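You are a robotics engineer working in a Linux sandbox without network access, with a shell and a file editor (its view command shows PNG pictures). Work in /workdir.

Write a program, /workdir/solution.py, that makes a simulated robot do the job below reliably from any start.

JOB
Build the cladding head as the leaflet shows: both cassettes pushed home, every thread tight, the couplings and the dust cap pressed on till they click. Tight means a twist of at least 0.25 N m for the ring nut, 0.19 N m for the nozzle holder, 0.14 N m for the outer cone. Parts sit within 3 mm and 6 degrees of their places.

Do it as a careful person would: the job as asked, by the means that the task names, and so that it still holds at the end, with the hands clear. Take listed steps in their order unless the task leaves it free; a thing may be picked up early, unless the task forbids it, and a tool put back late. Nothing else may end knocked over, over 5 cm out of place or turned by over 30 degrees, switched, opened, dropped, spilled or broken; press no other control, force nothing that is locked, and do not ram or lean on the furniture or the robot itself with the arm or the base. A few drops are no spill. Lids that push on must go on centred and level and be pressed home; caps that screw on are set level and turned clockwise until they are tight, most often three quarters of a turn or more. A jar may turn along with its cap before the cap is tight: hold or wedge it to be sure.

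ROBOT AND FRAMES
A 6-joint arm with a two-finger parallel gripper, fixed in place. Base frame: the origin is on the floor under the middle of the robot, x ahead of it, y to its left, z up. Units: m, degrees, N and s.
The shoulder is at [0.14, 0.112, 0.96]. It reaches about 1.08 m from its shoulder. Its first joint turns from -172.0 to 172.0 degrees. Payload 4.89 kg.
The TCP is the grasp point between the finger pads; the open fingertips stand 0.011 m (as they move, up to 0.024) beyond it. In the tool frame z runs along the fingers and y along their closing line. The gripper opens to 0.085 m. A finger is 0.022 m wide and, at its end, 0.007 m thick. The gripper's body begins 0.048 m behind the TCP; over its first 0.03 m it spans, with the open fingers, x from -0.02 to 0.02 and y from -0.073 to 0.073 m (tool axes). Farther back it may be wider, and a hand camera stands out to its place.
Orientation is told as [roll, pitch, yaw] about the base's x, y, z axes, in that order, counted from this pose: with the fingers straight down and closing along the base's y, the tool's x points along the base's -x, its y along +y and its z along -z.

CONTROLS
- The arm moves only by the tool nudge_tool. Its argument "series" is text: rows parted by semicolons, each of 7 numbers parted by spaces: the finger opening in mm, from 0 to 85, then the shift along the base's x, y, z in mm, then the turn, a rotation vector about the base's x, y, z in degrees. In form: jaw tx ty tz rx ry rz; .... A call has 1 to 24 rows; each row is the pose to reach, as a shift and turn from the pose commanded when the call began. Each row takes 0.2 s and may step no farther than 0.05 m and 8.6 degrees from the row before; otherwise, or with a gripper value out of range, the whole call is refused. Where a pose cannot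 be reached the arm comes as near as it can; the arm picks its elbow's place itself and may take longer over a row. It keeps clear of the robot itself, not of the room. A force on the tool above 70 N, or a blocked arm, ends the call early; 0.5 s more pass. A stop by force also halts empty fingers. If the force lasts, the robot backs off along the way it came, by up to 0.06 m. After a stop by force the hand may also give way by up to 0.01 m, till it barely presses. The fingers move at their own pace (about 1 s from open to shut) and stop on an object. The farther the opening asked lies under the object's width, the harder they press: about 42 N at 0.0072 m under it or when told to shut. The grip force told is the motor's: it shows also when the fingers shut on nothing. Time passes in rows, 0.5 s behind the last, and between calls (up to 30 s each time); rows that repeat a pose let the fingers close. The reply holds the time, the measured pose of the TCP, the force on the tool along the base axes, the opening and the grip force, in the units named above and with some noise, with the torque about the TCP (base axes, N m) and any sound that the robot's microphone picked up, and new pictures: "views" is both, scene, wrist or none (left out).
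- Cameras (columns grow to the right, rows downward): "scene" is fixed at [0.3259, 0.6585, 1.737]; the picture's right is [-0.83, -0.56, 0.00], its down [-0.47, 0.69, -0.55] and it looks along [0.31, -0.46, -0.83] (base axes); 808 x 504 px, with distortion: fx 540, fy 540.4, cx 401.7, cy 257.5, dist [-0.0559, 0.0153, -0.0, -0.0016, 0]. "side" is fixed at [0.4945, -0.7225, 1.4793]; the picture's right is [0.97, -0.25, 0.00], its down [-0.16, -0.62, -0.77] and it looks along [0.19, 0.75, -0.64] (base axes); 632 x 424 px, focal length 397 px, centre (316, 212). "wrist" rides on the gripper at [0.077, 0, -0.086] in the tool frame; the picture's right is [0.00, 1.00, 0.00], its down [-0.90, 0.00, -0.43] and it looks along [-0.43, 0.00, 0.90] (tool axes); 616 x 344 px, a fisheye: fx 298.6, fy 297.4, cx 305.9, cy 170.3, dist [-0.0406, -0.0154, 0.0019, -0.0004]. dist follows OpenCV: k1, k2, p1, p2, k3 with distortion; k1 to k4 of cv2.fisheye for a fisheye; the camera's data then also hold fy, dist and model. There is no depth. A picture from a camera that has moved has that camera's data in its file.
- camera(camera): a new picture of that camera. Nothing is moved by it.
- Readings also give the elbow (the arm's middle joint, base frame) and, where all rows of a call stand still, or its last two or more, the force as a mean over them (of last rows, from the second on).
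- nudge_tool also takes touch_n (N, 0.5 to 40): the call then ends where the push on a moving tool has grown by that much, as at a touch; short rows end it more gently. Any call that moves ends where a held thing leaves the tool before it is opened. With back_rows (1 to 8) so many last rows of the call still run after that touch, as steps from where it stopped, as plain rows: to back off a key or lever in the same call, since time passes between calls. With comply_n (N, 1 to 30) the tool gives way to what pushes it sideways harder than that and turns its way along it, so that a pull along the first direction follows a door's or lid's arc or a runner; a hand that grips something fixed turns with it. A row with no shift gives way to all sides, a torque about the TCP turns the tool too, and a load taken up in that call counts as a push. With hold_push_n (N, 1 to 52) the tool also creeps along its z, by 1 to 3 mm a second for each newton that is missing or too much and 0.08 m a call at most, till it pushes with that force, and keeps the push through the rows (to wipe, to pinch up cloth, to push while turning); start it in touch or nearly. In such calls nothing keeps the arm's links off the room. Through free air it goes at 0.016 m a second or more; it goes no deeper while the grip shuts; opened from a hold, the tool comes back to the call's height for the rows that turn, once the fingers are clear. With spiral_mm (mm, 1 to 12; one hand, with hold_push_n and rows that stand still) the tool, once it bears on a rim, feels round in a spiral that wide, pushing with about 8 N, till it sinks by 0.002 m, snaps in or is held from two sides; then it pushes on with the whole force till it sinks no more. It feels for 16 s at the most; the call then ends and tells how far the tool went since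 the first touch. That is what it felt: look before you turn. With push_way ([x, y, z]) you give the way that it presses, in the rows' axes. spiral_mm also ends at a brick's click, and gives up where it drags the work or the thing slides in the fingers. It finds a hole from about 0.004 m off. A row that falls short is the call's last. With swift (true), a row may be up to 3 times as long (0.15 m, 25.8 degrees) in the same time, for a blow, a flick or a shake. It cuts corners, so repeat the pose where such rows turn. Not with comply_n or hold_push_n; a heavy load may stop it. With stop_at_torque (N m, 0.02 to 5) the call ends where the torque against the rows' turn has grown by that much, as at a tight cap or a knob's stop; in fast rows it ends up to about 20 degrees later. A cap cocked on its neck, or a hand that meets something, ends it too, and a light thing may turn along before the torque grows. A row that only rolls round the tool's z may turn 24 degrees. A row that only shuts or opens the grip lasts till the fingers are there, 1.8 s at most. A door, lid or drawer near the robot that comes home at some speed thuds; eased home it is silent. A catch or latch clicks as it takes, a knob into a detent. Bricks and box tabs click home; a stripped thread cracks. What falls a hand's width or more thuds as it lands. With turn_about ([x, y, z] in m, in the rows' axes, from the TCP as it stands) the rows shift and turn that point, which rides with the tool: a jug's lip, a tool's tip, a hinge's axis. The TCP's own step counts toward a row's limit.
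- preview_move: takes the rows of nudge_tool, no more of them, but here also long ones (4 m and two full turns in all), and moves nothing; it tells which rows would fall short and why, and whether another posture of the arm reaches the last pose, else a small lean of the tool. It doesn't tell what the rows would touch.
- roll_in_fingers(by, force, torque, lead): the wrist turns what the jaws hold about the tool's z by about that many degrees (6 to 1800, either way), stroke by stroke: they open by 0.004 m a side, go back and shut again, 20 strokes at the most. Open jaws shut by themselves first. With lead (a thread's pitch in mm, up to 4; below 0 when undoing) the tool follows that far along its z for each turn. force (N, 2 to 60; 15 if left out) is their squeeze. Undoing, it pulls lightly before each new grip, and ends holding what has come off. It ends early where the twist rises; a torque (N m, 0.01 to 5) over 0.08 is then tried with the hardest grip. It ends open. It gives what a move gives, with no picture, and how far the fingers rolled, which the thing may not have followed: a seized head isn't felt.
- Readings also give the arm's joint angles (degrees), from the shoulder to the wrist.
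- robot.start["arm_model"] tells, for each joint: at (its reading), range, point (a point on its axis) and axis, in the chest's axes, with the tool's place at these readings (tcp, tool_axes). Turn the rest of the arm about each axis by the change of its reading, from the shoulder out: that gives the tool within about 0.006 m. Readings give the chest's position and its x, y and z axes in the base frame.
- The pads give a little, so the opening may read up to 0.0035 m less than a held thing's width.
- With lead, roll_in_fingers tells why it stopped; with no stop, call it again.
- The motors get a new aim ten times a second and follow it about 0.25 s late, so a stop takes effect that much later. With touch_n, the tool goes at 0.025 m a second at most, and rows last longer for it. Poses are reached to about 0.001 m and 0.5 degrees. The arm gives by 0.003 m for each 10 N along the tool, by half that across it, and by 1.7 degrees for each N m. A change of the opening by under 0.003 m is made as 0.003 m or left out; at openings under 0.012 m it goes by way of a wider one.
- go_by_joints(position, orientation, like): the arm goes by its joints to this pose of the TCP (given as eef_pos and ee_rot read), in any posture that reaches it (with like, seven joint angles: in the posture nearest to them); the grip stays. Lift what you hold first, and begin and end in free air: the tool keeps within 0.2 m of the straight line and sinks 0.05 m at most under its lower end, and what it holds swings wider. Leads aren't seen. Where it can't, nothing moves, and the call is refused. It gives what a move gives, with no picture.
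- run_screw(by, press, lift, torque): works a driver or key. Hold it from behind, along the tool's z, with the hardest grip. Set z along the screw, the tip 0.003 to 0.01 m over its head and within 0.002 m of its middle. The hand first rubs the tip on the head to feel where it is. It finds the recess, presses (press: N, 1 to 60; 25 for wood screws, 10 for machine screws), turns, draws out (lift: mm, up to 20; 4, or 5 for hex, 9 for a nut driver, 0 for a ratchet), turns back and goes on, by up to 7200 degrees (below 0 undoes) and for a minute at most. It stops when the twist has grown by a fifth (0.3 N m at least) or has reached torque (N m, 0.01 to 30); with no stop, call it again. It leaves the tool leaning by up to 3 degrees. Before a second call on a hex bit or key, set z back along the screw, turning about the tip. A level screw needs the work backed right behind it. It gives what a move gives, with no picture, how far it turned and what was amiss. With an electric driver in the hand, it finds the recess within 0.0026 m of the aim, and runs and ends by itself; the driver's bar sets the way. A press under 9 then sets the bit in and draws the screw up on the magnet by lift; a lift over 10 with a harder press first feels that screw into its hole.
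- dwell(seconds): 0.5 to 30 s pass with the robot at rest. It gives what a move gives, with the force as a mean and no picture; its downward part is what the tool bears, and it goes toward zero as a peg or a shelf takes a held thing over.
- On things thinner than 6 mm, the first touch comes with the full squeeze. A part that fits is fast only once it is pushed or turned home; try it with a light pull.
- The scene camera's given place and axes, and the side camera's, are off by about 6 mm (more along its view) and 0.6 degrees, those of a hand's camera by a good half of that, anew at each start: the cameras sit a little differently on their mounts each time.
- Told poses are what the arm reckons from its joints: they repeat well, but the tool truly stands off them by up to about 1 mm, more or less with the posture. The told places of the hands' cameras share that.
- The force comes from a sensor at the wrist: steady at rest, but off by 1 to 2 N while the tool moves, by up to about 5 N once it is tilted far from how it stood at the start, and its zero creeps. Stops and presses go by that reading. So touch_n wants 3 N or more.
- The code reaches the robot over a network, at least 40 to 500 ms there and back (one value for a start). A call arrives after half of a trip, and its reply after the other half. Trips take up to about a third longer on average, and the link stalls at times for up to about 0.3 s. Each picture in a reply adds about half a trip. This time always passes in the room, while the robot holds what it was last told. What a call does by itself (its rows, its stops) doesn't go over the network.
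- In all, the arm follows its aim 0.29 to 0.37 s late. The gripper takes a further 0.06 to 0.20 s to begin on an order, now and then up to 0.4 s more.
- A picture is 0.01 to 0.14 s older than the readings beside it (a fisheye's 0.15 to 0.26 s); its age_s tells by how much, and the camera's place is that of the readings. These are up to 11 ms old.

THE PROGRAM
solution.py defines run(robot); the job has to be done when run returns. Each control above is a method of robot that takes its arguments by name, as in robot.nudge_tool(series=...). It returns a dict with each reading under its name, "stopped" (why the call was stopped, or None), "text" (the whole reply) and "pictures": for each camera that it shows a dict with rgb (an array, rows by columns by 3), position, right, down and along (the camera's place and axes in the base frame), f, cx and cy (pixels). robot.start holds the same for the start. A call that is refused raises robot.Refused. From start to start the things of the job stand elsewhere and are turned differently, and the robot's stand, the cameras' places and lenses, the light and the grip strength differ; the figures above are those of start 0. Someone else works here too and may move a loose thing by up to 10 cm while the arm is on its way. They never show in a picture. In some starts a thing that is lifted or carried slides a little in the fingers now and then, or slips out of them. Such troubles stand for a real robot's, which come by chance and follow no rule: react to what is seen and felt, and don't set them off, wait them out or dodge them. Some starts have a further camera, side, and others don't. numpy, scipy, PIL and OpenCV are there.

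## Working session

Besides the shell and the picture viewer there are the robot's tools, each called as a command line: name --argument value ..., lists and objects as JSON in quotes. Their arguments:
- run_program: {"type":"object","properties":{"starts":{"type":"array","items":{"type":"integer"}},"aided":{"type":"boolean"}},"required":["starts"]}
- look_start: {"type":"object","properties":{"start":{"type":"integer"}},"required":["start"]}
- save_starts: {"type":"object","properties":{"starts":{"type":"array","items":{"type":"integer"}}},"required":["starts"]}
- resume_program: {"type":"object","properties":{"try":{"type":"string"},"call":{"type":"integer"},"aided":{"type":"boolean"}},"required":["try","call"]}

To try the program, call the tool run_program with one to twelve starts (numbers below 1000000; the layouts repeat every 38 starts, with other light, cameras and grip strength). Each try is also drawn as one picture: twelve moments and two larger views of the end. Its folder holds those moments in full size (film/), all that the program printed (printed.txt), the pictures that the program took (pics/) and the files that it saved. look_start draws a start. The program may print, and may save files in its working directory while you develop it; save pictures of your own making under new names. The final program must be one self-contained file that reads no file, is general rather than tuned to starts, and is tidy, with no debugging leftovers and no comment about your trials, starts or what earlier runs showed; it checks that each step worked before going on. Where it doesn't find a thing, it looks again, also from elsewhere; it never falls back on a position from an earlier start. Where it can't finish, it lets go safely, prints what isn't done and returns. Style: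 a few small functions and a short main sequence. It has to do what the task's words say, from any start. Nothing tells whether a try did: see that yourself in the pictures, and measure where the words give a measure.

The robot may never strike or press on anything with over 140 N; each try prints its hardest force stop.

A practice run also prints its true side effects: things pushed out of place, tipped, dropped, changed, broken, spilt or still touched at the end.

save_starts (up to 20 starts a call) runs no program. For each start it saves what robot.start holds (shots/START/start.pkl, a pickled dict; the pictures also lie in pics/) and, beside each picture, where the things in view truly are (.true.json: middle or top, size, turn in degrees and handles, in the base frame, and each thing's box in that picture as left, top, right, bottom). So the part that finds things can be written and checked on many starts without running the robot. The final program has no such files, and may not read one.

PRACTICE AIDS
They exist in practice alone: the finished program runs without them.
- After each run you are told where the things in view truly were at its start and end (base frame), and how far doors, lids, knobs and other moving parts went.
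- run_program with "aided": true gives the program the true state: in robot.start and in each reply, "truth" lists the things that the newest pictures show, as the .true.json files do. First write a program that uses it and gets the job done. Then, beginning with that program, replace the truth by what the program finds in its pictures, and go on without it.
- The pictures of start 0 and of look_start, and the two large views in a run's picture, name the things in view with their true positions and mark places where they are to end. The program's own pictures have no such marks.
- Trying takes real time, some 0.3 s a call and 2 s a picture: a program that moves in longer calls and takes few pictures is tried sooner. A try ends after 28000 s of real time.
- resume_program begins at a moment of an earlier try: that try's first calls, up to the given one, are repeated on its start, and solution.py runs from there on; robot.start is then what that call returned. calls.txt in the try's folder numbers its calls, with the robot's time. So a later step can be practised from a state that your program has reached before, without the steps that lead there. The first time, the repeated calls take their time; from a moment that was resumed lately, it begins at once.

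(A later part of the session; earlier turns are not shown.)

```bash
cd /workdir && wc -l dev/m*.py && cat dev/m00_head.py dev/m65_table.py
```

```text
  139 dev/m00_head.py
  109 dev/m10_arm.py
  100 dev/m20_mesh.py
  120 dev/m30_view.py
  138 dev/m40_parts.py
  291 dev/m50_plan.py
   48 dev/m60_find.py
  239 dev/m65_table.py
  280 dev/m70_cell.py
  432 dev/m80_job.py
 1896 total
"""Builds the cladding head in the order of its leaflet.

Lengths are in millimetres, angles in degrees, poses are 4x4 matrices in the base frame.
"""
import itertools
import re
from collections import namedtuple
from contextlib import suppress

import cv2
import numpy as np
from numpy.linalg import inv, norm
from scipy.ndimage import gaussian_filter1d
from scipy.optimize import linear_sum_assignment
from scipy.spatial import cKDTree
from scipy.spatial.transform import Rotation

X, Y, Z = np.eye(3)


class Trouble(Exception):
    """A step did not work out."""


class Changed(Trouble):
    """Things were not where the plan had them; they have been noted, and a new plan is due."""


class DeadEnd(Trouble):
    """Trying again would not help."""


# ---------------------------------------------------------------- geometry

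def unit(v):
    v = np.asarray(v, float)
    return v / (norm(v, axis=-1, keepdims=True) + 1e-12)


def pose(place=(0, 0, 0), axes=np.eye(3)):
    T = np.eye(4)
    T[:3, :3], T[:3, 3] = axes, place
    return T


def shift(x=0., y=0., z=0.):
    return pose((x, y, z))


def turn(vector):
    return pose(axes=Rotation.from_rotvec(np.asarray(vector, float), degrees=True).as_matrix())


def turn_of(T):
    return Rotation.from_matrix(T[:3, :3]).as_rotvec(degrees=True)


def carry(T, points):
    return np.asarray(points) @ T[:3, :3].T + T[:3, 3]


def nudged(T, step):
    """T after a small shift and turn, both in its own axes."""
    return T @ pose(step[:3]) @ turn(step[3:6])


def between(A, B, share):
    """The pose at this share of the straight way from A to B."""
    T = turn(share * turn_of(B @ inv(A))) @ A
    T[:3, 3] = A[:3, 3] + share * (B[:3, 3] - A[:3, 3])
    return T


def angle_between(a, b):
    return np.degrees(np.arccos(np.clip(unit(a) @ unit(b), -1, 1)))


def heading_of(v):
    return np.degrees(np.arctan2(v[1], v[0]))


def wrapped(angle, period=360):
    return (angle + period / 2) % period - period / 2


DOWN = turn(180 * Y)


def tool_at(place, heading, lean=0.):
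    """Tool pose with the fingers down, then leaning towards the heading, the camera behind them."""
    return pose(place) @ turn(heading * Z) @ turn(-lean * Y) @ DOWN


# ---------------------------------------------------------------- kinematics

SHOULDER = np.array([60., 0, 960])
UPPER_ARM, FOREARM, SIDESTEP, WRIST_LINK, HAND_LINK = 425., 392., 134., 100., 242.
JOINT_RANGE = np.array([[-100, 165], [-90, 107], [14, 158], [-60, 255], [22, 146], [-171, 171]])


def arm_frames(q):
    """The tool's pose and the arm's corner points at the six joint angles."""
    out, side = turn(q[0] * Z)[:3, :2].T

    def ray(angle):
        return out * np.sin(np.radians(angle)) + Z * np.cos(np.radians(angle))

    pitch = q[1] + q[2] - q[3]
    elbow = SHOULDER + UPPER_ARM * ray(q[1])
    fore = elbow + FOREARM * ray(q[1] + q[2])
    wrist = fore + SIDESTEP * side
    knuckle = wrist + WRIST_LINK * ray(pitch + 90)
    T = turn(q[0] * Z) @ turn(pitch * Y) @ turn((90 - q[4]) * X) @ DOWN @ turn(q[5] * Z)
    T[:3, 3] = knuckle + HAND_LINK * T[:3, 2]
    return T, np.array([elbow, fore, wrist, knuckle])


def joints_for(T, spare=0.):
    """Joint angles for a tool pose, elbow up; None if it is out of reach or near a joint's end."""
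    x_axis, z_axis = T[:3, 0], T[:3, 2]
    knuckle = T[:3, 3] - HAND_LINK * z_axis - SHOULDER
    span = np.hypot(*knuckle[:2])
    if span < 2 * SIDESTEP:
        return None
    base = np.arctan2(knuckle[1], knuckle[0]) - np.arcsin(SIDESTEP / span)
    out, side = np.array([np.cos(base), np.sin(base), 0]), np.array([-np.sin(base), np.cos(base), 0])
    link = unit(np.cross(z_axis, side))
    wrist = knuckle - WRIST_LINK * link
    r, z = wrist @ out, wrist[2]
    bend = (r * r + z * z - UPPER_ARM ** 2 - FOREARM ** 2) / (2 * UPPER_ARM * FOREARM)
    if abs(bend) >= 1:
        return None
    elbow = np.arccos(bend)
    upper = np.arctan2(r, z) - np.arctan2(FOREARM * np.sin(elbow), UPPER_ARM + FOREARM * bend)
    pitch = np.arctan2(-link[2], link @ out)
    roll = np.arctan2(x_axis @ np.cross(link, z_axis), -x_axis @ link)
    q = np.degrees([base, upper, elbow, upper + elbow - pitch, np.arccos(z_axis @ side), roll])
    inside = (q > JOINT_RANGE[:, 0] + spare) & (q < JOINT_RANGE[:, 1] - spare)
    return q if inside.all() else None


# ---------------------------------------------------------------- finding things on the table

# Log red/green, log blue/green, least and greatest log brightness, all against the table top.
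LOOKS = {STEEL: (.11, -.09, -.6, .65), DARK: (.09, -.07, -1.9, -.6), WHITE: (.14, -.15, -.1, .7),
         YELLOW: (.35, -1, -1.1, .3), ORANGE: (.83, -.6, -1.1, .2), RED: (1.13, -.14, -1.2, .1),
         GREEN: (-.74, -.62, -1.2, .1), BLUE: (-.31, .46, -1.5, 0), BROWN: (.46, -.62, -1.3, -.45),
         BRASS: (.24, -.62, -1, .5), COPPER: (.47, -.34, -1, .5), CLOTH: (0, 0, -.6, .4)}
Sighting = namedtuple("Sighting", "score kind pose")
NOTHING = Sighting(0, None, None)
GRID_STEP = 2.5
JIGGLES = np.array(list(itertools.product((-3, 0, 3), (-3, 0, 3), (0,))))


def table_grid(T, depth, width):
    """Points on the table, so far to each side of a pose."""
    x, y = np.meshgrid(np.arange(-depth, depth, GRID_STEP), np.arange(-width, width, GRID_STEP))
    return carry(T, np.dstack([x, y, 0 * x])) * (1, 1, 0) + TABLE * Z


def table_colour(body, views):
    """The colour of the table top round the body."""
    around = carry(body, [(x, y, 0) for x in range(-220, 0, 10) for y in range(-400, 400, 10)])
    return np.median(np.concatenate([sample(view.rgb, view.project(around)[None])[0, view.shows(view.project(around))]
                                     for view in views]), axis=0)


def tints(view, cloth):
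    """For each colour, a picture that tells from 0 to 1 how well each pixel fits it."""
    def features(gain):
        red, green, blue = np.log(cv2.GaussianBlur(view.rgb, (0, 0), .6) / np.float32(cloth * gain) + .06).T
        return ((red - green) + 1j * (blue - green)).T, (red + green + blue).T / 3

    chroma, light = features(1)
    chroma, light = features(np.exp(np.median(np.r_[light[(abs(chroma) < .04) & (abs(light) < .5)], .06]) - .06))
    found = {}
    for colour, (red, blue, darkest, brightest) in LOOKS.items():
        hue = complex(red, blue)
        off = (chroma - hue) * np.exp(-1j * np.angle(hue))
        along = .09 if colour == DARK else max(.04, .36 * abs(hue))
        across = .09 if colour == DARK else .035 + .1 * abs(hue)
        shade = np.maximum(darkest - light, light - brightest).clip(0) / .2
        hue_fit = np.clip(2 - np.hypot(off.real / along, off.imag / across), 0, 1)
        found[colour] = (hue_fit * (1 - shade).clip(0)).astype("f")
    return found


def paint(shape, T, view, corner, size, zoom=1):
    """The colours (-1 for none) that a shape shows in a window of the picture."""
    eye = carry(inv(T), view.eye)
    front = np.flatnonzero(shape.fronts(eye))
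    front = front[np.argsort(-norm(shape.faces[front].mean(1) - eye, axis=1))]
    corners, shares = shape.faces[front, :, None], np.arange(0, 1, .125 if shape.radius > 75 else 1)[:, None]
    rims = (corners + shares * (np.roll(corners, -1, 1) - corners)).reshape(len(front), 4 * len(shares), 3)
    rims = ((view.project(carry(T, rims)) - corner + .5) * zoom - .5) * 8
    image = np.full(np.flip(size) * zoom, -1, np.int8)
    for rim, colour in zip(rims.astype(np.int32), shape.colours[front].tolist()):
        cv2.fillPoly(image, [rim], colour, shift=3)
    return image


def uncovered(view, things):
    """1 for the pixels that show none of these things, else 0."""
    rows, columns = np.indices(view.rgb.shape[:2])
    free = view.shows(np.dstack([columns, rows]), 1)
    for shape, T in [view.hand, *things]:
        free &= paint(shape, T, view, (0, 0), view.size) < 0
    return cv2.erode(free.astype("f"), np.ones((5, 5)))


def look_up(image, view, points):
    pixels = view.project(points)
    return sample(image, pixels.reshape(-1, pixels.shape[-2], 2), cv2.INTER_LINEAR).reshape(pixels.shape[:-1])


def colour_share(kind, T, view, others):
    """How well the picture has a part's colour where the part would show between the other things."""
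    points = carry(T, kind.shape.skin[::1 + len(kind.shape.skin) // 300])
    points = points[view.shows(view.project(points))]
    for shape, place in [(kind.shape, T), view.hand, *others]:
        points = points[~shape.hides(carry(inv(place), view.eye), carry(inv(place), points))]
    return look_up(view.tints[kind.colour], view, points[None]).sum() / (len(points) + 1) if len(points) else 0


def find_leaflet(body, views):
    """The pose of the leaflet that leans behind the body: table outside its rim, and none inside."""
    def rim(inset):
        flat = [(y, inset) for y in range(-200, 201, 20)]
        flat += [(side * (210 - inset), h) for side in (1, -1) for h in range(20, 160, 20)]
        return np.array([(h / 2 if h > 0 else h, y, max(0, .87 * h), 1) for y, h in flat])

    T = body @ shift(160)
    cloths = [uncovered(view, [(BODY_AND_PLATE, body)]) * (view.tints[CLOTH] - .5) for view in views]
    for step, counts in ((12, (11, 8, 6)), (5, (3, 3, 3)), (2, (3, 3, 3))):
        trials = np.array([T @ shift(step * x, step * y) @ turn(step * a / 4 * Z)
                           for x, y, a in itertools.product(*(range(-n, n + 1) for n in counts))])
        inner, outer = (np.swapaxes(trials @ rim(s * (step + 1)).T, 1, 2)[..., :3] for s in (1, -1))
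        contrast = sum((look_up(cloth, view, outer) - look_up(cloth, view, inner)).sum(1)
                       for view, cloth in zip(views, cloths))
        T = trials[np.argmax(contrast)]
    return T


def onto_ledges(kind, T, ledges):
    """A part's pose lifted or let down onto the table and the ledges: (pose, half sizes, height)."""
    points = carry(T, kind.shape.skin)
    ground = [height * (abs(carry(inv(place), points)[:, :2]) < sizes).all(1) for place, sizes, height in ledges]
    return shift(z=(TABLE + np.max(ground, axis=0, initial=0) - points[:, 2]).max()) @ T


class Lookout:
    """Finds parts in a set of views, with what stands in front of the table masked out."""

    def __init__(self, views, screens, greys):
        self.views = views
        self.clear = [uncovered(view, screens) for view in views]
        self.clear_of_grey = [mask * uncovered(view, greys) for view, mask in zip(views, self.clear)]

    def masks(self, colour):
        return self.clear_of_grey if colour in (STEEL, DARK, WHITE) else self.clear

    def chart(self, colour, grid, pixels):
        """How well the colour fits at each point of a grid, in the views that show it best."""
        total, weights = 0, 1e-3
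        for view, mask, spots in zip(self.views, self.masks(colour), pixels):
            nearness = 300 ** 2 / ((grid - view.eye.astype("f")) ** 2).sum(-1)
            weight = sample(mask, spots, cv2.INTER_NEAREST) * nearness ** 2
            total, weights = total + weight * sample(view.tints[colour], spots, cv2.INTER_LINEAR), weights + weight
        return (total / weights).astype("f")

    def visible(self, kind, place, number):
        """The share of a part at this place that one of the views would show."""
        ball = place + min(kind.shape.radius, 40) * .7 * np.r_[np.eye(3), -np.eye(3)][None]
        return look_up(self.masks(kind.colour)[number], self.views[number], ball).mean()

    def best_views(self, kind, place):
        merits = [self.visible(kind, place, n) / norm(place - view.eye) ** 2 for n, view in enumerate(self.views)]
        return [n for n in np.argsort(merits)[::-1][:3] if merits[n] > .15 * max(merits)]

    def likeness(self, kind, T, numbers, slides=np.zeros((1, 3))):
        """Overlap, from 0 to 1, of a part's colours with those in the pictures, for each slide of its pose."""
        shared, union, centre = 0, .1, kind.middle(T)
        for n in numbers:
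            view, mask = self.views[n], self.masks(kind.colour)[n]
            moves = view.project(centre + slides) - view.project(centre)
            margin = int(abs(moves).max()) + 2
            outline = view.project(carry(T, kind.shape.faces[::3, 0]))
            corner = np.floor(outline.min(0)).astype(int) - 8
            size = np.ceil(outline.max(0)).astype(int) + 9 - corner
            colours = paint(kind.shape, T, view, corner, size, 3)
            layers = {c: cv2.resize((colours == c).astype("f"), tuple(size), interpolation=cv2.INTER_AREA)
                      for c in set(kind.shape.colours) - {GLASS, CLOTH}}
            whole = sum(layers.values())
            around = cv2.dilate(whole, np.ones((11, 11))) - cv2.dilate(whole, np.ones((3, 3)))
            around *= max(1, 2 * whole.sum() / (around.sum() + 1))
            window = np.dstack(np.meshgrid(*(np.arange(c - margin, c + s + margin) for c, s in zip(corner, size))))
            seen = sample(mask, window, cv2.INTER_NEAREST)

            def overlap(image, layer):
                sums = cv2.matchTemplate(image, layer, cv2.TM_CCORR) / (whole.sum() + 1)
                return sample(sums, (moves + margin)[None], cv2.INTER_LINEAR)[0]

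            fits = {c: seen * sample(view.tints[c], window, cv2.INTER_NEAREST) for c in layers}
            shared = shared + sum(overlap(fits[c], layers[c]) for c in layers)
            union = union + overlap(seen, whole) + overlap(fits[kind.colour], around)
        return shared / union

    def sighting(self, kind, rest, spot):
        """The pose of a part that rests in this way near a spot and best fits the colours in the pictures."""
        numbers, trials = self.best_views(kind, spot + 14 * Z), [NOTHING]
        across = np.linspace(-13.5, 13.5, 19) * max(1, kind.shape.radius / 40)
        slides = np.array(list(itertools.product(across, across, (0, 5, 10, 14, 20))))
        for heading in range(0, kind.period or (360 if abs(rest[2, 2]) < .9 else 1), 15) if numbers else ():
            T = turn(heading * Z) @ rest
            T = pose(spot - (*kind.middle(T)[:2], TABLE)) @ T
            scores = self.likeness(kind, T, numbers, slides) - .03 * (slides[:, 2] > 0) - .001 * slides[:, 2]
            trials.append(Sighting(scores.max(), kind, pose(slides[np.argmax(scores)]) @ T))
        return max(trials, key=score_of)

    def level(self, grid):
        return grid.astype("f"), [view.project(grid).astype("f") for view in self.views]

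    def table_top(self, grid):
        """1 for the points of a grid that lie on the table, else 0."""
        cloth = self.chart(CLOTH, *self.level(grid)) > .5
        regions, sizes = cv2.connectedComponentsWithStats(cloth.astype(np.uint8))[1:3]
        rim = cv2.convexHull(cv2.findNonZero((regions == np.argmax(np.r_[0, sizes[1:, 4]])).astype(np.uint8)))
        return cv2.fillConvexPoly(np.zeros(cloth.shape, np.uint8), rim, 1)

    def sightings(self, kinds, grid, least):
        """What each kind of part looks like at the places on the table where its colour stands out."""
        levels = [self.level(grid + height * Z) for height in (9, 27)]
        on_table = self.table_top(grid) if grid[0, 0, 2] == TABLE else np.ones(grid.shape[:2], np.uint8)
        ground, near_table = cKDTree(grid[on_table > 0, :2]), cv2.dilate(on_table, np.ones((9, 9)))
        for kind in dict.fromkeys(kinds):
            size = kind.shape.radius / GRID_STEP
            blobs = np.max([cv2.GaussianBlur(chart, (0, 0), .45 * size) - cv2.GaussianBlur(chart, (0, 0), 1.1 * size)
                            for chart in (self.chart(kind.colour, *level) for level in levels)], axis=0)
            peaks = (blobs == cv2.dilate(blobs, np.ones((5, 5)))) & (blobs * near_table > .008)
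            for spot in grid[peaks][np.argsort(-blobs[peaks])[:4 if kind.period == 360 else 12]]:
                for sighting in (self.sighting(kind, rest, spot) for rest in kind.rests):
                    if sighting.score > least and ground.query(kind.middle(sighting.pose)[:2])[0] < 8:
                        yield self.rated(kind, self.refined(kind, sighting.pose))

    def refined(self, kind, T):
        """The pose fitted to the part's edges; flat on the table unless the pictures show otherwise."""
        views = [self.views[n] for n in self.best_views(kind, kind.middle(T))] or self.views
        lying, reaches = abs(T[2, 2]) < .9, (3, 2, 2, 1.5, 1, 1)
        frame = pose(kind.middle(T), turn(heading_of(T[:3, 2]) * Z)[:3, :3])
        free = fit(kind.shape, T, views, np.array([2, 2, 3, .01, 8 * lying, 8]), frame, reaches=reaches)
        if len(views) > 1 and (kind.lift(free) > 3 or angle_between(free[:3, 2], Z) - angle_between(T[:3, 2], Z) > 7):
            return free
        return fit(kind.shape, kind.grounded(T), views, np.array([2, 2, 0, 0, 0, 8]), frame, reaches=reaches)

    def rated(self, kind, T):
        """A sighting scored by its colours and its edges together."""
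        numbers = self.best_views(kind, kind.middle(T)) or [0]
        edges = np.mean([edge_match(kind.shape, T, self.views[n]) for n in numbers])
        return Sighting(.6 * self.likeness(kind, T, numbers)[0] + .4 * edges - .025 * (T[2, 2] < -.9), kind, T)

    def find(self, kinds, grid, least):
        """A pose, or None, for each of these kinds of part; no two of them at one place."""
        places = []
        for sighting in sorted((s for s in self.sightings(kinds, grid, least) if s.score > least), key=score_of)[::-1]:
            rivals = next((place for place in places if overlapping(place[0], sighting)), None)
            places.append([sighting]) if rivals is None else rivals.append(sighting)
        places += [[]] * len(kinds)
        table = [[next((s for s in place if s.kind is kind), NOTHING) for place in places] for kind in kinds]
        chosen = linear_sum_assignment([[s.score for s in row] for row in table], maximize=True)[1]
        return [row[n].pose for row, n in zip(table, chosen)]


def overlapping(a, b):
    """Whether two sightings can't both be right."""
    (middle_a, skin_a), (middle_b, skin_b) = (
        (s.kind.middle(s.pose)[:2], carry(s.pose, s.kind.shape.skin)[:, :2]) for s in (a, b))
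    gaps = np.r_[norm(middle_a - middle_b) - 9, norm(skin_a - middle_b, axis=1), norm(skin_b - middle_a, axis=1)]
    return gaps.min() < 3 and (a.kind.colour == b.kind.colour or max(a.kind.shape.radius, b.kind.shape.radius) > 21)
```

```bash
cd /workdir && cat dev/m60_find.py; ls runs/044_start152007/pics | grep png | tail -30 | tr '\n' ' '; sed -n 130,160p runs/044_start152007/calls.txt | tr '\n' ';'
```

```text
# ---------------------------------------------------------------- finding the body

def port_marks(view, colour):
    """Places, level with the body's top, of the spots of a port's colour on a dark ground."""
    rgb = cv2.GaussianBlur(view.rgb, (0, 0), 0.8) + 6
    channel = (RED, GREEN, BLUE).index(colour)
    rest = np.delete(rgb, channel, 2)
    vivid = (rgb[..., channel] > 1.55 * rest.min(2)) & (rgb[..., channel] > (1.6, 1.12, 1.35)[channel] * rest.max(2))
    _, _, stats, middles = cv2.connectedComponentsWithStats(vivid.astype(np.uint8))
    middles = middles[(stats[:, 4] > 8) & (stats[:, 4] < 4000)]
    return view.on_level(middles, TABLE + 66)


def find_body(view):
    """The body's pose, from its three coloured ports on its dark top; None if they don't show."""
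    ports = np.array([T[:3, 3] for T in PORTS.values()])
    top = np.array([(x, y, 66) for x in (-28, -14, 14, 28) for y in range(-42, 43, 12)])
    found = []
    for marks in itertools.product(*(port_marks(view, colour) for colour in PORTS)):
        if norm(marks[0] - marks[1]) > 55 or norm(marks[0] - marks[2]) > 150:
            continue
        marks = np.array(marks)
        a, b = ((p - p.mean(0)) @ (1, 1j, 0) for p in (ports, marks))
        T = pose(marks.mean(0)) @ turn(np.angle(b @ a.conj(), deg=True) * Z) @ pose(-ports.mean(0))
        misfit = norm(carry(T, ports) - marks, axis=1).max()
        shade = np.median(sample(view.rgb, view.project(carry(T, top))[None]).mean(-1))
        if misfit < 8 and shade < 0.65 * np.median(view.rgb) and norm(T[:2, 3]) < 1150:
            found.append((misfit, T))
    return min(found, key=lambda c: c[0], default=(0, None))[1]


def calibrate(body, views):
    """Fits the body's pose and the camera's place on the hand together, to views from several sides."""
    firmness = np.diag(1 / np.array([10, 10, .4, .03, .03, 3, 4, 4, 4, .5, .5, .5]) ** 2)
    step = np.zeros(12)
    for reach in (10, 8, 6, 4, 3, 2, 1.5, 1, 1, 0):
        place, mount, terms = nudged(body, step[:6]), nudged(NOMINAL_MOUNT, step[6:]), []
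        for view in views:
            view.remount(mount)
            if reach:
                points, slopes, *rest = edge_terms(BODY_AND_PLATE if reach > 3 else BODY, place, view, reach)
                rows = np.c_[motion_rows(points, slopes, place), -motion_rows(points, slopes, view.pose)]
                terms.append((rows, *rest))
        if reach:
            step += robust_step(*map(np.concatenate, zip(*terms)), reach, firmness, step)
    return place, mount
184_wrist.png 185_wrist.png 187_wrist.png 189_wrist.png 190_wrist.png 191_wrist.png 192_wrist.png 193_wrist.png 194_wrist.png 196_wrist.png 198_wrist.png 199_wrist.png 200_wrist.png 201_wrist.png 202_wrist.png 204_wrist.png 206_wrist.png 207_wrist.png 208_wrist.png 209_wrist.png 211_wrist.png 212_wrist.png 213_wrist.png 214_wrist.png 216_wrist.png 218_wrist.png 219_wrist.png 221_wrist.png 222_wrist.png 223_wrist.png 130 364.5 s nudge_tool;131 366.8 s nudge_tool;132 367.8 s nudge_tool;133 369.0 s nudge_tool;134 370.0 s nudge_tool;135 371.1 s nudge_tool;136 372.2 s nudge_tool;137 373.3 s nudge_tool;138 374.3 s nudge_tool;139 375.4 s nudge_tool;140 376.9 s nudge_tool;141 382.2 s nudge_tool;142 385.4 s nudge_tool;143 388.7 s nudge_tool;144 391.9 s nudge_tool;145 394.7 s nudge_tool;146 400.3 s nudge_tool;147 405.9 s nudge_tool;148 407.6 s nudge_tool;149 411.1 s nudge_tool;150 414.7 s nudge_tool;151 418.3 s nudge_tool;152 421.9 s nudge_tool;153 432.0 s nudge_tool;154 434.3 s nudge_tool;155 437.9 s nudge_tool;156 441.5 s nudge_tool;157 447.7 s nudge_tool;158 450.9 s nudge_tool;159 454.1 s nudge_tool;160 457.3 s nudge_tool;
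```

```bash
cd /workdir && cat dev/m70_cell.py
```

```text
# ---------------------------------------------------------------- the cell

PLACE_TOLERANCE = 3.


class Part:
    """A part, where it is, and how it goes onto the body.

    It is brought to its seat, a pose on the body, against its way, a direction in the body's axes.
    At its entry distance along that way it is clear of everything. Fastening takes it on by its
    depth, till it clicks or takes its torque.
    """

    def __init__(self, kind, seat=None, entry=0., way=Z, slack=2., depth=0., torque=0., clicks=False):
        self.kind, self.seat, self.entry, self.way, self.slack = kind, seat, entry, way, slack
        self.depth, self.torque, self.clicks = depth, torque, clicks
        self.stand_off = max(entry + 12, 48 if kind is JET else 32)
        self.pose = self.last_seen = self.outlook = None
        self.on_body, self.fitted, self.moves, self.losses = False, False, 0, 0

    def thing(self):
        return self.kind.shape, self.pose

    def lose(self, near=None):
        self.last_seen = self.kind.middle(self.pose) if near is None else near
        self.pose, self.on_body, self.losses = None, False, self.losses + 1


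class Cell:
    """The arm, the part that it holds, and what it knows of the things round it."""

    def __init__(self, robot, parts):
        self.arm, self.parts, self.rack = Arm(robot), parts, Part(RACK)
        self.mount, self.body, self.leaflet, self.cloth, self.spots = NOMINAL_MOUNT, None, None, None, None
        self.part = self.grasp = self.held = None

    def loose(self):
        return [part for part in self.parts if not part.on_body and part is not self.part]

    def way(self, part):
        return self.body[:3, :3] @ part.way

    def home(self, part):
        return self.body @ pose(-part.depth * part.way) @ part.seat

    def room(self, *without, fitted=()):
        """The room without some parts, and with others as if they were on the body already."""
        things = [(BODY_AND_PLATE, self.body), (LEAFLET, self.leaflet)]
        things += [(part.kind.shape, self.home(part)) if part in fitted else part.thing()
                   for part in (self.rack, *self.parts) if part not in (self.part, *without)]
        return Room(np.vstack([carry(T, shape.skin) for shape, T in things if T is not None]), self.arm.barred)

    def go(self, T, jaw=None, **options):
        """Takes the hand, and what it holds, to a pose by a free way."""
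        boxes = hand_boxes(max(jaw or 0, self.arm.gap))
        if self.part:
            skin = carry(self.held, self.part.kind.shape.skin)
            skin[:, 1] = abs(skin[:, 1])
            boxes = np.r_[boxes, [[skin.min(0), skin.max(0)]]]
        margin, stations = (carrying_route if self.part else route)(self.room(), self.arm.aim, T, boxes)
        if margin < -15:
            self.arm.bar(T)
            raise Trouble("no free way for the arm")
        if not self.arm.sweep(stations, jaw=jaw, **options):
            if self.part and not self.arm.holds():
                raise Trouble(f"the {self.part.kind.name} slipped out")
            self.arm.bar(T)
            raise Trouble("the arm was stopped on its way")

    def view(self):
        view = View(self.arm.reply["pictures"]["wrist"], self.arm.pose, self.arm.gap, self.mount)
        view.tints = None if self.cloth is None else tints(view, self.cloth)
        return view

    def look_from(self, T, jaw=None):
        self.go(T, jaw, rest=3, views="wrist")
        return self.view()

    def gaze(self, place, heading, distance, lean=0):
        """A view of a place from about this heading, distance and lean of the hand."""
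        room, boxes, choices = self.room(), hand_boxes(85), []
        headings = [heading + a for a in (0, 30, -30, 60, -60, 100, -100, 140, -140)] + [heading_of(place - SHOULDER)]
        for farther, leaning, towards in itertools.product((0, 60, 130), (0, 15, 30), headings):
            T = tool_at(place, towards, leaning) @ pose(-carry(NOMINAL_MOUNT, (distance + farther) * Z))
            choices.append((farther / 2 + 1.5 * abs(leaning - lean) + abs(wrapped(towards - heading)) / 2, T))
        free = [T for _, T in sorted(choices, key=lambda choice: choice[0])
                if joints_for(T, 3) is not None and heights(T, boxes).min() > 70 and room.clearance(T, boxes) > 25]
        if not free:
            raise Trouble("no place to look from")
        open_views = (T for T in free if room.in_sight((T @ self.mount)[:3, 3], place + 15 * Z))
        return self.look_from(next(open_views, free[0]), 85)

    def lookout(self, views, known=(), subject=None, body=BODY):
        """Masks the fixed things and the known parts; with a subject, only those that hide some of it."""
        screens = [(body, self.body), (LEAFLET, self.leaflet)]
        screens += [part.thing() for part in self.parts if part.on_body or part in known]
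        if subject is not None:
            screens = [(shape, T) for shape, T in screens
                       if any(shape.hides(carry(inv(T), view.eye), carry(inv(T), subject)).any() for view in views)]
        greys = [(BODY_AND_PLATE, self.body)] + [self.rack.thing()] * (self.rack.pose is not None)
        return Lookout(views, screens, greys)

    # finding things

    def find_body(self):
        """Looks round from high up till the body shows."""
        for far, azimuth in itertools.product((520, 400), (0, -45, 45, -90, 90)):
            T = tool_at(SHOULDER + far * turn(azimuth * Z)[:3, 0] + 230 * Z, azimuth, 12)
            self.arm.sweep([joints_for(self.arm.aim, -8), joints_for(T)], jaw=85, rest=3, views="wrist")
            self.body = find_body(self.view())
            if self.body is not None:
                self.leaflet = self.body @ shift(50)
                return
        raise Trouble("the body was not found")

    def tour(self, twist):
        """Views of the whole table, and of the body from all sides."""
        stops = [(-110, -400), (-110, -135), (-110, 135), (-110, 400), (130, 400), (130, -400)]
        views = [self.gaze(carry(self.body, (x, y, 0)), heading_of(self.body[:3, 0]) + twist, 375) for x, y in stops]
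        height = 270 if any(part.fitted for part in self.parts if part.kind is HOLDER) else 215
        poses = [self.body @ turn((heading + twist / 3) * Z) @ tool_at((-20, 0, height), 0)
                 for heading in range(-130, 131, 65)]
        return views + [self.look_from(T) for T in poses if joints_for(T) is not None]

    def survey(self):
        """Finds the body, the camera's place on the hand, the leaflet, the rack and the parts."""
        self.find_body()
        views = self.tour(0)
        seen = [T for T in map(find_body, views[-5:]) if T is not None] or [self.body]
        rough = pose(np.mean(seen, 0)[:3, 3], between(seen[0], seen[-1], .5)[:3, :3])
        self.body, self.mount = calibrate(rough, views)
        if np.median([edge_match(BODY, self.body, view) for view in views[-5:]]) < .5:
            raise Trouble("the body doesn't look as it should")
        self.cloth = table_colour(self.body, views)
        for view in views:
            view.tints = tints(view, self.cloth)
        self.leaflet = find_leaflet(self.body, views)
        grid = table_grid(self.body, 340, 660)
        inland = cv2.erode(self.lookout(views).table_top(grid), np.ones((49, 49)))
        self.spots = grid[::10, ::10][inland[::10, ::10] > 0, :2]
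        self.take_stock(views, grid, .4)

    def take_stock(self, views, grid, least):
        """Brings the places of the rack and of the loose parts up to date with these views of a grid."""
        before, self.rack.pose = self.rack.pose, None
        rack, = self.lookout(views).find([RACK], grid, .4 if before is None else .65)
        self.rack.pose = before if rack is None else rack
        self.note_gone(views)
        for body, level in ((BODY, grid), (POST_AND_PORTS, table_grid(self.body, 50, 95) + 66 * Z)):
            missing = [part for part in self.loose() if part.pose is None]
            if missing:
                lookout = self.lookout(views, [part for part in self.loose() if part not in missing], body=body)
                for part, T in zip(missing, lookout.find([part.kind for part in missing], level, least)):
                    if T is not None:
                        part.pose, part.last_seen = self.supported(part.kind, T), None
                        part.on_body = self.threaded(part)

    def threaded(self, part):
        """Whether a part stands in line with its seat, on the last straight of its way there."""
        off = inv(self.home(part)) @ part.pose
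        along = off[:3, 3] @ (inv(part.seat)[:3, :3] @ part.way)
        return off[2, 2] > .9 and norm(off[:3, 3]) ** 2 - along ** 2 < 6 ** 2 and -5 < along < part.entry

    def note_gone(self, views):
        """Forgets the loose parts that these views show not to be where they were."""
        lookout = self.lookout(views)
        for part in (part for part in self.loose() if part.pose is not None and part.losses < 3):
            middle = part.kind.middle(part.pose)
            numbers = [n for n, view in enumerate(views)
                       if norm(view.eye - middle) < 400 and lookout.visible(part.kind, middle, n) > .9]
            if numbers and lookout.likeness(part.kind, part.pose, numbers, JIGGLES).max() < .2:
                room = self.room(part)
                if any(room.in_sight(views[n].eye, middle) for n in numbers):
                    part.lose()

    def supported(self, kind, T):
        """Corrects a pose for what bears the part: a hole of the rack, or a ledge that it lies or leans on."""
        middle, ledges = kind.middle(T), [(self.body, (52, 104), 10), (self.body, (38, 82), 66)]
        if self.rack.pose is not None:
            ledges.append((self.rack.pose, (45, 91), 20))
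            hole = min(carry(self.rack.pose, RACK_HOLES), key=lambda p: norm(p - middle))
            if kind is JET and T[2, 2] > .9 and norm((hole - middle)[:2]) < 20:
                return pose(hole - 15.5 * Z)
        ledges = [ledge for ledge in ledges if TABLE + ledge[2] < middle[2] + 15]
        flat = onto_ledges(kind, kind.settled(T), ledges)
        if kind.lift(flat) < 1 or kind.middle(flat)[2] < middle[2] - 3:
            return T
        axes = [turn(heading * Z)[:3, 0] for heading in heading_of(T[:3, 2]) + np.arange(0, 360, 15)]
        tips = [(onto_ledges(kind, pose(middle) @ turn(angle * axis) @ pose(-middle) @ flat, ledges), angle)
                for angle in range(0, 31, 2) for axis in axes]
        return min(tips, key=lambda tip: kind.middle(tip[0])[2] + .06 * tip[1])[0]

    def search(self, wanted):
        """Looks for missing parts where they were last; for the wanted one also all over the table.

        If that one keeps going missing, every third search leaves out its last place, which may mislead.
        """
        for part in self.loose():
            if part.pose is None and part.last_seen is not None:
                place, part.last_seen = part.last_seen * (1, 1, 0) + TABLE * Z, None
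                if part is not wanted or part.losses % 3:
                    self.take_stock(self.views_round(place, 300), table_grid(pose(place), 240, 240), .45)
        for twist, least in ((40, .45), (-40, .35), (0, .3)):
            if wanted.pose is None:
                self.take_stock(self.tour(twist), table_grid(self.body, 400, 700), least)
            if wanted.pose is None:
                self.look_at_seat(wanted)
        if wanted.pose is None:
            raise DeadEnd(f"the {wanted.kind.name} was not found")

    def views_round(self, place, distance):
        return [self.gaze(place, heading_of(place - SHOULDER) + twist, distance) for twist in (-70, 0, 70)]

    def readings(self, kind, T, views):
        """The poses at T and at its lookalikes that these views bear out, fitted to them, the best one first."""
        def tally(place):
            return np.sum([edge_tally(kind.shape, place, view) for view in views], axis=0)

        lookout, found = self.lookout(views, subject=carry(T, kind.shape.skin[::9])), []
        slack = np.array([3, 3, 0, 0, 0, 5 * bool(kind.period or abs(T[2, 2]) < .9)])
        for guess in [T, *kind.lookalikes(T)]:
            seen = fit(kind.shape, guess, views, slack, reaches=WIDE_REACHES)
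            (borne_out, visible), likeness = tally(seen), lookout.likeness(kind, seen, range(len(views)))[0]
            if borne_out / visible > max(.35, .9 - likeness) and likeness > .3:
                score = (2 * borne_out - visible) / tally(T)[1] + likeness + .05 * (guess is T)
                found.append(Sighting(score, kind, seen))
        return sorted(found, key=score_of, reverse=True)

    def confirm(self, part, T, view):
        """The pose of a part, from a close view and from more if in doubt; None if it is not about as at T."""
        found = self.readings(part.kind, T, [view])
        rivals = [other for other in found if other.score > found[0].score - .15]
        if not found or any(angle_between(other.pose[:3, 2], T[:3, 2]) > 45 for other in rivals):
            found = self.readings(part.kind, T, self.views_round(part.kind.middle(T), 190)) or found
        return found[0].pose if found else None

    def on_its_way(self, part, views):
        """How far from its home, along its way there, these views show a part best, and how well they do."""
        kind, way, home, best = part.kind, self.way(part), self.home(part), (np.inf, 0)
        others = [(BODY, self.body), *(other.thing() for other in self.parts if other.fitted)]
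        for far in np.arange(0, part.depth + part.entry, 5):
            guess = pose(far * way) @ home
            frame = pose(kind.middle(guess), Rotation.align_vectors([way], [Z])[0].as_matrix())
            seen = fit(kind.shape, guess, views, np.array([.3, .3, 3, .5, .5, .5]), frame, others, WIDE_REACHES[2:])
            edges = np.divide(*np.sum([edge_tally(kind.shape, seen, view, others) for view in views], axis=0))
            score = edges + np.mean([colour_share(kind, seen, view, others) for view in views]) / 2
            if score > best[1] + .08:
                best = (seen - home)[:3, 3] @ way, score
        return best

    def views_of_seat(self, part):
        place = part.kind.middle(self.home(part)) + part.entry / 2 * self.way(part)
        inward = heading_of(self.body[:3, 3] - place + 5 * self.body[:3, 0])
        return [self.gaze(place, inward + twist, 180 + part.entry / 4, lean=15) for twist in (-60, 0, 60)]

    def look_at_seat(self, part, view=None):
        """Notes where a part stands on its way home, from more sides if in doubt; True if it is there."""
        far, score = (np.inf, 0) if view is None else self.on_its_way(part, [view])
        if score < .8 or far > PLACE_TOLERANCE:
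            far, score = self.on_its_way(part, self.views_of_seat(part))
        if score < .7:
            part.lose(part.kind.middle(self.home(part)))
            return False
        part.pose, part.on_body = pose(far * self.way(part)) @ self.home(part), True
        return far < PLACE_TOLERANCE

    def free_spots(self, part):
        """Two places where a part can be set down out of the way and within easy reach."""
        points, radius = np.c_[self.spots, 0 * self.spots[:, 0] + TABLE + 15], part.kind.shape.radius
        x, y, _ = carry(inv(self.body), points).T
        free = self.room(part).tree.query(points)[0]
        free = np.minimum(free, np.hypot(x, y) - 110)
        if not all(other.fitted for other in self.parts if other.kind in (LENS, WINDOW)):
            free = np.minimum(free, np.hypot(y, (x + 130).clip(max=0)) - 40)
        merit = free.clip(max=90 + radius) - abs(norm(self.spots - SHOULDER[:2], axis=1) - 620) / 8 - abs(y) / 30
        merit[free < radius + 20] = -np.inf
        first = self.spots[np.argmax(merit)]
        return [first, self.spots[np.argmax(merit - 100 * (norm(self.spots - first, axis=1) < 120))]]
```

```bash
cd /workdir && cat dev/m80_job.py
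```

```text
# ---------------------------------------------------------------- picking up and setting down

def close_in(cell, part, grasp):
    """Looks at a part once more from close by; gives the grasp corrected by what was seen."""
    kind = part.kind
    hover, middle = shift(z=HOVER) @ grasp.start @ grasp.hold.tool, kind.middle(grasp.start)
    if cell.room(part).in_sight((hover @ cell.mount)[:3, 3], middle):
        view = cell.look_from(hover, grasp.opening)
    else:
        view = cell.gaze(middle, heading_of(middle - SHOULDER), 190)
    seen = cell.confirm(part, grasp.start, view)
    if seen is None:
        part.lose()
        raise Changed(f"the {kind.name} is not where it was")
    part.pose = seen
    cell.note_gone([view])
    if any(other.last_seen is not None for other in cell.loose()):
        raise Changed("a neighbour has been moved")
    if norm(kind.middle(seen) - middle) > 3 or norm(turn_of(seen @ inv(grasp.start))) > 6:
        raise Changed(f"the {kind.name} lies differently")
    return grasp._replace(start=seen)


def grip(cell, part, grasp):
    """Comes down on a part and closes the fingers on it."""
    arm, hold = cell.arm, grasp.hold
    T = grasp.start @ hold.tool
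    hover = shift(z=HOVER) @ T
    if norm(arm.aim[:3, 3] - hover[:3, 3]) > 5 or norm(turn_of(arm.aim @ inv(hover))) > 7:
        cell.go(hover, grasp.opening)
    arm.line(shift(z=20) @ T, step=15, rest=2, jaw=grasp.opening)
    arm.tare()
    arm.line(T, step=4, rest=2, touch_n=6)
    if arm.pose[2, 3] - T[2, 3] < 2.5:
        arm.set_jaw(hold.width - 5 if part.kind is CAP else 0, rest=2)
    if not arm.holds() or abs(arm.gap - hold.width) > 2:
        arm.set_jaw(grasp.opening, rest=2)
        arm.line(hover, step=12)
        part.lose()
        raise Trouble(f"the {part.kind.name} was missed")
    cell.part, cell.grasp, cell.held, arm.clicked = part, grasp, inv(arm.pose) @ grasp.start, False
    cell.held[1, 3] -= carry(cell.held, hold.middle)[1]


def lift(cell):
    """Raises the part that has just been gripped."""
    arm, T = cell.arm, cell.grasp.start @ cell.grasp.hold.tool
    if not (arm.line(shift(z=8) @ T, step=4) and arm.line(shift(z=HOVER) @ T, step=15) and arm.holds()):
        raise Trouble(f"the {cell.part.kind.name} did not come along")


def look_in_hand(cell, T):
    """Takes the held part to a pose and corrects its place in the hand if it has slid."""
    view = cell.look_from(T @ inv(cell.held))
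    if not cell.arm.holds():
        raise Trouble(f"the {cell.part.kind.name} slipped out")
    assumed, frame = view.tool @ cell.held, view.tool @ pose(carry(cell.held, cell.grasp.hold.middle))
    seen = fit(cell.part.kind.shape, assumed, [view], np.array([2, .3, 2, .5, 3, .5]), frame, reaches=WIDE_REACHES)
    change = seen @ inv(assumed) @ frame
    slide, swing = (change - frame)[:3, 3], turn_of(inv(frame) @ change)
    # One picture tells little along its line of sight: there, the most nearly upright slide is taken.
    sight, weights = unit(frame[:3, 3] - view.eye), np.array([2, 2, .1])
    slide -= sight * (sight @ (weights * slide)) / (sight @ (weights * sight) + .2)
    swung = norm(swing) > (4 if cell.part.kind in COUPLINGS else 6.5)
    slid = pose(slide * (norm(slide) > 1.5)) @ frame @ turn(swing * swung)
    cell.held = inv(view.tool) @ slid @ inv(frame) @ assumed


def let_go(cell, back):
    """Opens the fingers, draws the hand back by a vector and gives a view from there."""
    cell.part.pose, cell.part = cell.arm.pose @ cell.held, None
    cell.arm.set_jaw(cell.grasp.hold.width + 7, rest=2)
    cell.arm.line(pose(back) @ cell.arm.aim, step=12, rest=3, views="wrist")
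    return cell.view()


def leave_on_table(cell):
    """Lets go of the held part and notes how it comes to rest."""
    part, view = cell.part, let_go(cell, HOVER * Z)
    part.on_body, part.moves = False, part.moves + 1
    seen = cell.confirm(part, part.kind.settled(part.pose), view)
    if seen is None:
        part.lose()
    else:
        part.pose = seen


def set_down(cell, goal):
    look_in_hand(cell, shift(z=HOVER) @ goal)
    cell.arm.line(shift(z=18) @ goal @ inv(cell.held), step=15, rest=2)
    cell.arm.line(shift(z=-4) @ goal @ inv(cell.held), step=1.5, touch_n=3.5)
    leave_on_table(cell)


def set_aside(cell, part, grasp):
    grip(cell, part, grasp)
    lift(cell)
    set_down(cell, grasp.goal)


def draw_in(cell, part, grasp):
    grip(cell, part, grasp)
    cell.arm.line(pose((grasp.goal - grasp.start)[:3, 3]) @ cell.arm.aim, step=5, rest=2)
    leave_on_table(cell)


def scoot(cell, part, grasp):
    """Slides a part over the table under the shut fingertips."""
    arm, T, slide = cell.arm, grasp.start @ grasp.hold.tool, (grasp.goal - grasp.start)[:3, 3]
    cell.go(shift(z=25) @ T, jaw=0, rest=2)
    if not arm.line(shift(z=-7) @ T, step=2, touch_n=4):
        arm.line(pose(slide) @ arm.aim, step=2.5, hold_push_n=7, push_way=[0, 0, -1])
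    arm.line(shift(z=HOVER) @ arm.aim, step=12)
    part.moves += 1
    part.lose(part.kind.middle(grasp.goal))


# ---------------------------------------------------------------- planning

GOOD = -1.2
Move = namedtuple("Move", "score part grasp act")


def move_aside(cell, part, room, start):
    """The move that takes a part to a handier place on the table."""
    if part.kind is CARRIER and norm(start[:2, 3] - SHOULDER[:2]) > 1045:
        choices = [(plan_drag(room, start), draw_in)]
    else:
        choices = [(plan_staging(room, part.kind, start, cell.free_spots(part)), set_aside)]
    if score_of(choices[0][0]) < 2 * GOOD:
        choices.append((plan_scoot(room, part.kind, start), scoot))
    return max((Move(score_of(grasp), part, grasp, act) for grasp, act in choices), key=score_of)


def move_to_seat(cell, part, room, start, stops=3):
    """The first of the moves that bring a part to its seat, scored by the hardest of them."""
    offsets = np.outer((0, 5, part.stand_off / 2, part.stand_off), cell.way(part))
    grasp = plan_fitting(room, part.kind, start, cell.body @ part.seat, offsets)
    direct = Move(score_of(grasp), part, grasp, put_on)
    aside = move_aside(cell, part, room, start) if direct.score < GOOD and stops and part.moves < 6 else None
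    if score_of(aside) > direct.score + .5:
        after = move_to_seat(cell, part, room, part.kind.settled(aside.grasp.goal), stops - 1)
        return max(direct, aside._replace(score=min(aside.score, after.score) - .5), key=score_of)
    return direct


def with_room_made(cell, part, plan):
    """The plan's move for a part, or the moving of a neighbour if that makes it much easier."""
    moves = [plan(cell, part, cell.room(part), part.pose)]
    ends = [part.kind.middle(part.pose), carry(cell.body, part.seat[:3, 3] + part.entry * part.way)]
    distances = {other: norm(other.kind.middle(other.pose) - ends, axis=1).min() - other.kind.shape.radius
                 for other in cell.loose() if other is not part and other.pose is not None and other.moves < 3}
    for other in sorted(distances, key=distances.get)[:5]:
        if max(map(score_of, moves)) < GOOD and distances[other] < 130:
            aside = move_aside(cell, other, cell.room(other), other.pose)
            if aside.grasp:
                after = plan(cell, part, cell.room(part, other), part.pose)
                last_resort = -20 - distances[other] / 50 if distances[other] < 70 else -np.inf
                moves.append(aside._replace(score=max(min(aside.score, after.score) - .6, last_resort)))
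    move = max(moves, key=score_of)
    if move.score == -np.inf:
        raise DeadEnd(f"no way to get hold of the {part.kind.name}")
    return move


def in_the_way(cell, part, other):
    """Whether another part stands where this one has to slide in."""
    path = [carry(cell.body @ pose(far * part.way) @ part.seat, part.kind.shape.skin) for far in (30, part.stand_off)]
    return cKDTree(np.vstack(path)).query(carry(other.pose, other.kind.shape.skin))[0].min() < 5


def about_to_be_shut_in(cell, part, other):
    """Whether another part, which will be hard to get at in its turn, gets harder with this one on the body."""
    def room_before(later):
        return cell.room(other, fitted=cell.parts[:cell.parts.index(later)])

    if other.moves > 1 or norm(carry(inv(cell.body), other.kind.middle(other.pose))[:2]) > 190:
        return False
    if other.outlook is None or other.outlook[0] is not other.pose:
        other.outlook = other.pose, move_to_seat(cell, other, room_before(other), other.pose).score
    if other.outlook[1] > GOOD:
        return False
    now, later = (move_aside(cell, other, room, other.pose).score
                  for room in (cell.room(other), room_before(cell.parts[cell.parts.index(part) + 1])))
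    return now > max(later, other.outlook[1]) + .4


def next_move(cell, part):
    """What to move next so as to get this part to its seat."""
    for other in cell.loose():
        if other is not part and other.pose is not None:
            if in_the_way(cell, part, other) or about_to_be_shut_in(cell, part, other):
                return with_room_made(cell, other, move_aside)
    return with_room_made(cell, part, move_to_seat)


def sort_jets(cell):
    """Gives the standing jets to the sockets that come first, which are the harder ones to reach."""
    jets = [part for part in cell.loose() if part.kind is JET and part.pose is not None]
    for jet, T in zip(jets, sorted((jet.pose for jet in jets), key=lambda T: T[2, 2] < .9)):
        jet.pose = T


# ---------------------------------------------------------------- putting parts on

LEAD = 1.5


def left_to_go(cell):
    return (cell.arm.pose @ cell.held - cell.grasp.goal)[:3, 3] @ cell.way(cell.part)


def line_up(cell, twist=0):
    """Brings the held part to just before its opening."""
    part, way, goal = cell.part, cell.way(cell.part), cell.grasp.goal @ turn(twist * Z)
    look_in_hand(cell, pose(part.stand_off * way) @ goal)
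    cell.arm.line(pose(part.entry * way) @ goal @ inv(cell.held), step=8, rest=2)
    cell.arm.tare()


def off_seat(cell):
    return (cell.arm.pose @ cell.held - cell.body @ cell.part.seat)[:3, 3]


def before_seat(cell, within=15):
    """Whether the held part is somewhere on the last straight of its way home."""
    way = cell.way(cell.part)
    return norm(np.cross(off_seat(cell), way)) < within and off_seat(cell) @ way > -15


def draw_off(cell):
    way = cell.way(cell.part)
    cell.arm.line(pose(max(0, cell.part.stand_off - off_seat(cell) @ way) * way) @ cell.arm.aim, step=6)


def work_in(cell):
    """Slides the held part on, feeling for the opening where it catches; True if it gets to its seat."""
    arm, part, way = cell.arm, cell.part, cell.way(cell.part)
    for _ in range(5):
        before = left_to_go(cell)
        touched = not arm.line(pose(-(before + 2.5) * way) @ arm.aim, step=2 + part.entry / 60, touch_n=4)
        if arm.holds() and left_to_go(cell) > max(part.slack, before - 2):
            arm.feel_for_hole(-way)
        if not arm.holds():
            raise Trouble(f"the {part.kind.name} slipped out")
        if left_to_go(cell) < part.slack:
            if not arm.clicked and (not before_seat(cell, within=3.6) or part.clicks and not touched):
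                raise Trouble(f"the {part.kind.name} has swung in the fingers")
            return True
    return False


def insert(cell):
    for twist in (2, -2, 0):
        if work_in(cell):
            return cell.arm.relax()
        draw_off(cell)
        line_up(cell, twist * (cell.part.kind is CARRIER))
    raise Trouble(f"the {cell.part.kind.name} doesn't go on")


def screw_down(cell):
    """Turns the held part till it twice running takes well over its torque."""
    arm, part, grasp = cell.arm, cell.part, cell.grasp
    sunk, stops = max(0., -left_to_go(cell) - 1), 0
    while stops < 2 and sunk < part.depth + 5 * LEAD:
        torque = part.torque * (1.45 if sunk < part.depth + 2 * LEAD else 1.2)
        reply = arm.roll(by=720, force=15, torque=torque, lead=LEAD)
        sunk += LEAD * reply["fingers rolled"] / 360
        stops = stops * (reply["fingers rolled"] < 60) + 1 if reply["stopped"] else 0
        place = shift(z=-min(sunk, part.depth)) @ grasp.goal
        arm.line(place @ inv(cell.held), jaw=grasp.hold.width + 14, rest=3)
    return stops == 2


def press_till_click(cell, part):
    """Presses a part down with shut fingers, in ever wider little circles if it is cocked."""
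    arm, room, choices = cell.arm, cell.room(part), []
    for lean in (0, 10, 20):
        tool = tool_at((0, 0, part.kind.shape.skin[:, 2].max()), 0, lean) @ shift(z=-fingertip(0))
        score, place = best_pose(room, spun(part.kind, cell.home(part)), tool, 0, FROM_ABOVE)
        choices += [] if score is None else [(score - lean / 30, place @ tool)]
    if not choices:
        raise Trouble(f"no room to press the {part.kind.name}")
    T = max(choices, key=lambda choice: choice[0])[1]
    cell.go(shift(z=35) @ T, jaw=0, rest=2)
    arm.line(shift(z=16) @ T, rest=2)
    arm.tare()
    touched = not arm.line(shift(z=-4) @ T, step=2, touch_n=4)
    for radius, force in ((2, 20), (3, 22), (3, 25), (4, 28), (4, 33), (4, 38)):
        if touched and arm.pose[2, 3] - T[2, 3] > -1.5:
            arm.push(-Z, force)
            if not arm.clicked:
                arm.follow([pose(radius * turn(angle * Z)[:3, 0]) @ arm.aim for angle in range(0, 361, 30)] + [arm.aim])
    height = arm.pose[2, 3] - T[2, 3]
    arm.line(shift(z=40) @ T, step=15)
    return arm.clicked or (touched and abs(height) < 1.2)


def fasten(cell):
    """Makes the held part fast at its seat, lets go of it and checks it."""
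    arm, part, way = cell.arm, cell.part, cell.way(cell.part)
    loose = part.torque and not screw_down(cell)
    if part.kind in (LENS, WINDOW, CAP):
        arm.push(-way, 15)
        arm.relax()
    view, part.on_body = let_go(cell, max(part.stand_off, 40) * way), True
    if part.clicks:
        if not (arm.clicked or press_till_click(cell, part)):
            cell.look_at_seat(part)
            raise Trouble(f"the {part.kind.name} did not click")
    elif not cell.look_at_seat(part, view) or loose:
        raise Trouble(f"the {part.kind.name} is not home")
    part.pose, part.fitted = cell.home(part), True


def put_on(cell, part, grasp):
    grip(cell, part, grasp)
    lift(cell)
    line_up(cell)
    insert(cell)
    fasten(cell)


def put_right(cell, part):
    """Takes hold of a part that is on the body but not home, and works it further on."""
    move = move_to_seat(cell, part, cell.room(part), part.pose, stops=0)
    if move.grasp is None:
        raise Trouble(f"no way to get hold of the {part.kind.name}")
    grip(cell, part, move.grasp._replace(goal=pose(move.grasp.goal[:3, 3], move.grasp.start[:3, :3])))
    insert(cell)
    fasten(cell)


def put_back(cell):
    """Sets the held part down at a free spot, or else where it was taken."""
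    part, room, opening = cell.part, cell.room(), cell.grasp.hold.width + 7
    for tilt in part.kind.tilts:
        goals = places_to_rest(part.kind, tilt, cell.free_spots(part))
        _, goal = best_pose(room, goals, inv(cell.held), opening, FROM_ABOVE)
        if goal is not None:
            return set_down(cell, goal)
    set_down(cell, cell.grasp.start)


def recover(cell):
    """Leaves the hand empty: puts back what it holds, or notes where that has gone."""
    arm, part = cell.arm, cell.part
    if part and arm.holds():
        if before_seat(cell):
            draw_off(cell)
        put_back(cell)
    elif part:
        over_seat, cell.part = before_seat(cell), None
        part.lose(part.kind.middle(arm.pose @ cell.held))
        arm.set_jaw(cell.grasp.hold.width + 7)
        if over_seat:
            cell.look_at_seat(part)


# ---------------------------------------------------------------- the job

def leaflet_steps():
    """The parts in the order in which they go on."""
    def on_post(kind, height, top=168, **more):
        return Part(kind, shift(z=height), top + 4 - height, **more)

    return [*(Part(kind, shift(-38, 0, SLOTS[kind.colour]), 64, -X) for kind in (LENS, WINDOW)),
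            *(Part(kind, PORTS[kind.colour] @ shift(z=-9.5), 14, slack=1.5, depth=4.5, clicks=True)
              for kind in COUPLINGS),
            on_post(INSULATOR, 66),
            on_post(JACKET, 76),
            on_post(SPACER, 98),
            on_post(CARRIER, 107.4),
            on_post(DIFFUSER, 131.7),
            on_post(NUT, 150.5, depth=8.8, torque=.25),
            on_post(HOLDER, 162, slack=1.5, depth=4.5, torque=.19),
            on_post(INNER, 177.4, top=186),
            on_post(OUTER, 182.5, top=216, depth=4.5, torque=.14),
            *(Part(JET, shift(z=107.4) @ socket @ shift(z=-15), 19, socket[:3, 2]) for socket in SOCKETS),
            on_post(CAP, 207.2, top=216, slack=4, clicks=True)]


def advance(cell, part):
    """Makes one move towards having a part on the body: puts it on, or first moves it or another aside."""
    cell.search(part)
    if part.on_body:
        return put_right(cell, part)
    sort_jets(cell)
    move = next_move(cell, part)
    move.act(cell, move.part, close_in(cell, move.part, move.grasp))


def install(cell, part):
    """Gets one part onto the body, trying again after what goes wrong."""
    failures = 0
    for _ in range(30):
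        try:
            recover(cell)
            advance(cell, part)
        except Trouble as trouble:
            failures += not isinstance(trouble, Changed)
            if failures > 7 or isinstance(trouble, DeadEnd):
                raise
        if part.fitted:
            return
    raise Trouble(f"the {part.kind.name} could not be taken")


def build(cell):
    cell.survey()
    for part in cell.parts:
        install(cell, part)


def withdraw(cell):
    recover(cell)
    if cell.body is not None:
        cell.go(cell.body @ tool_at((-200, 0, 330), 0), jaw=85, rest=2)


def run(robot):
    cell = Cell(robot, leaflet_steps())
    try:
        build(cell)
        print("The cladding head is built.")
    except (Trouble, robot.Refused) as trouble:
        print(f"Stopped: {trouble}. Not done: {', '.join(part.kind.name for part in cell.parts if not part.fitted)}.")
    with suppress(Trouble, robot.Refused):
        withdraw(cell)
```

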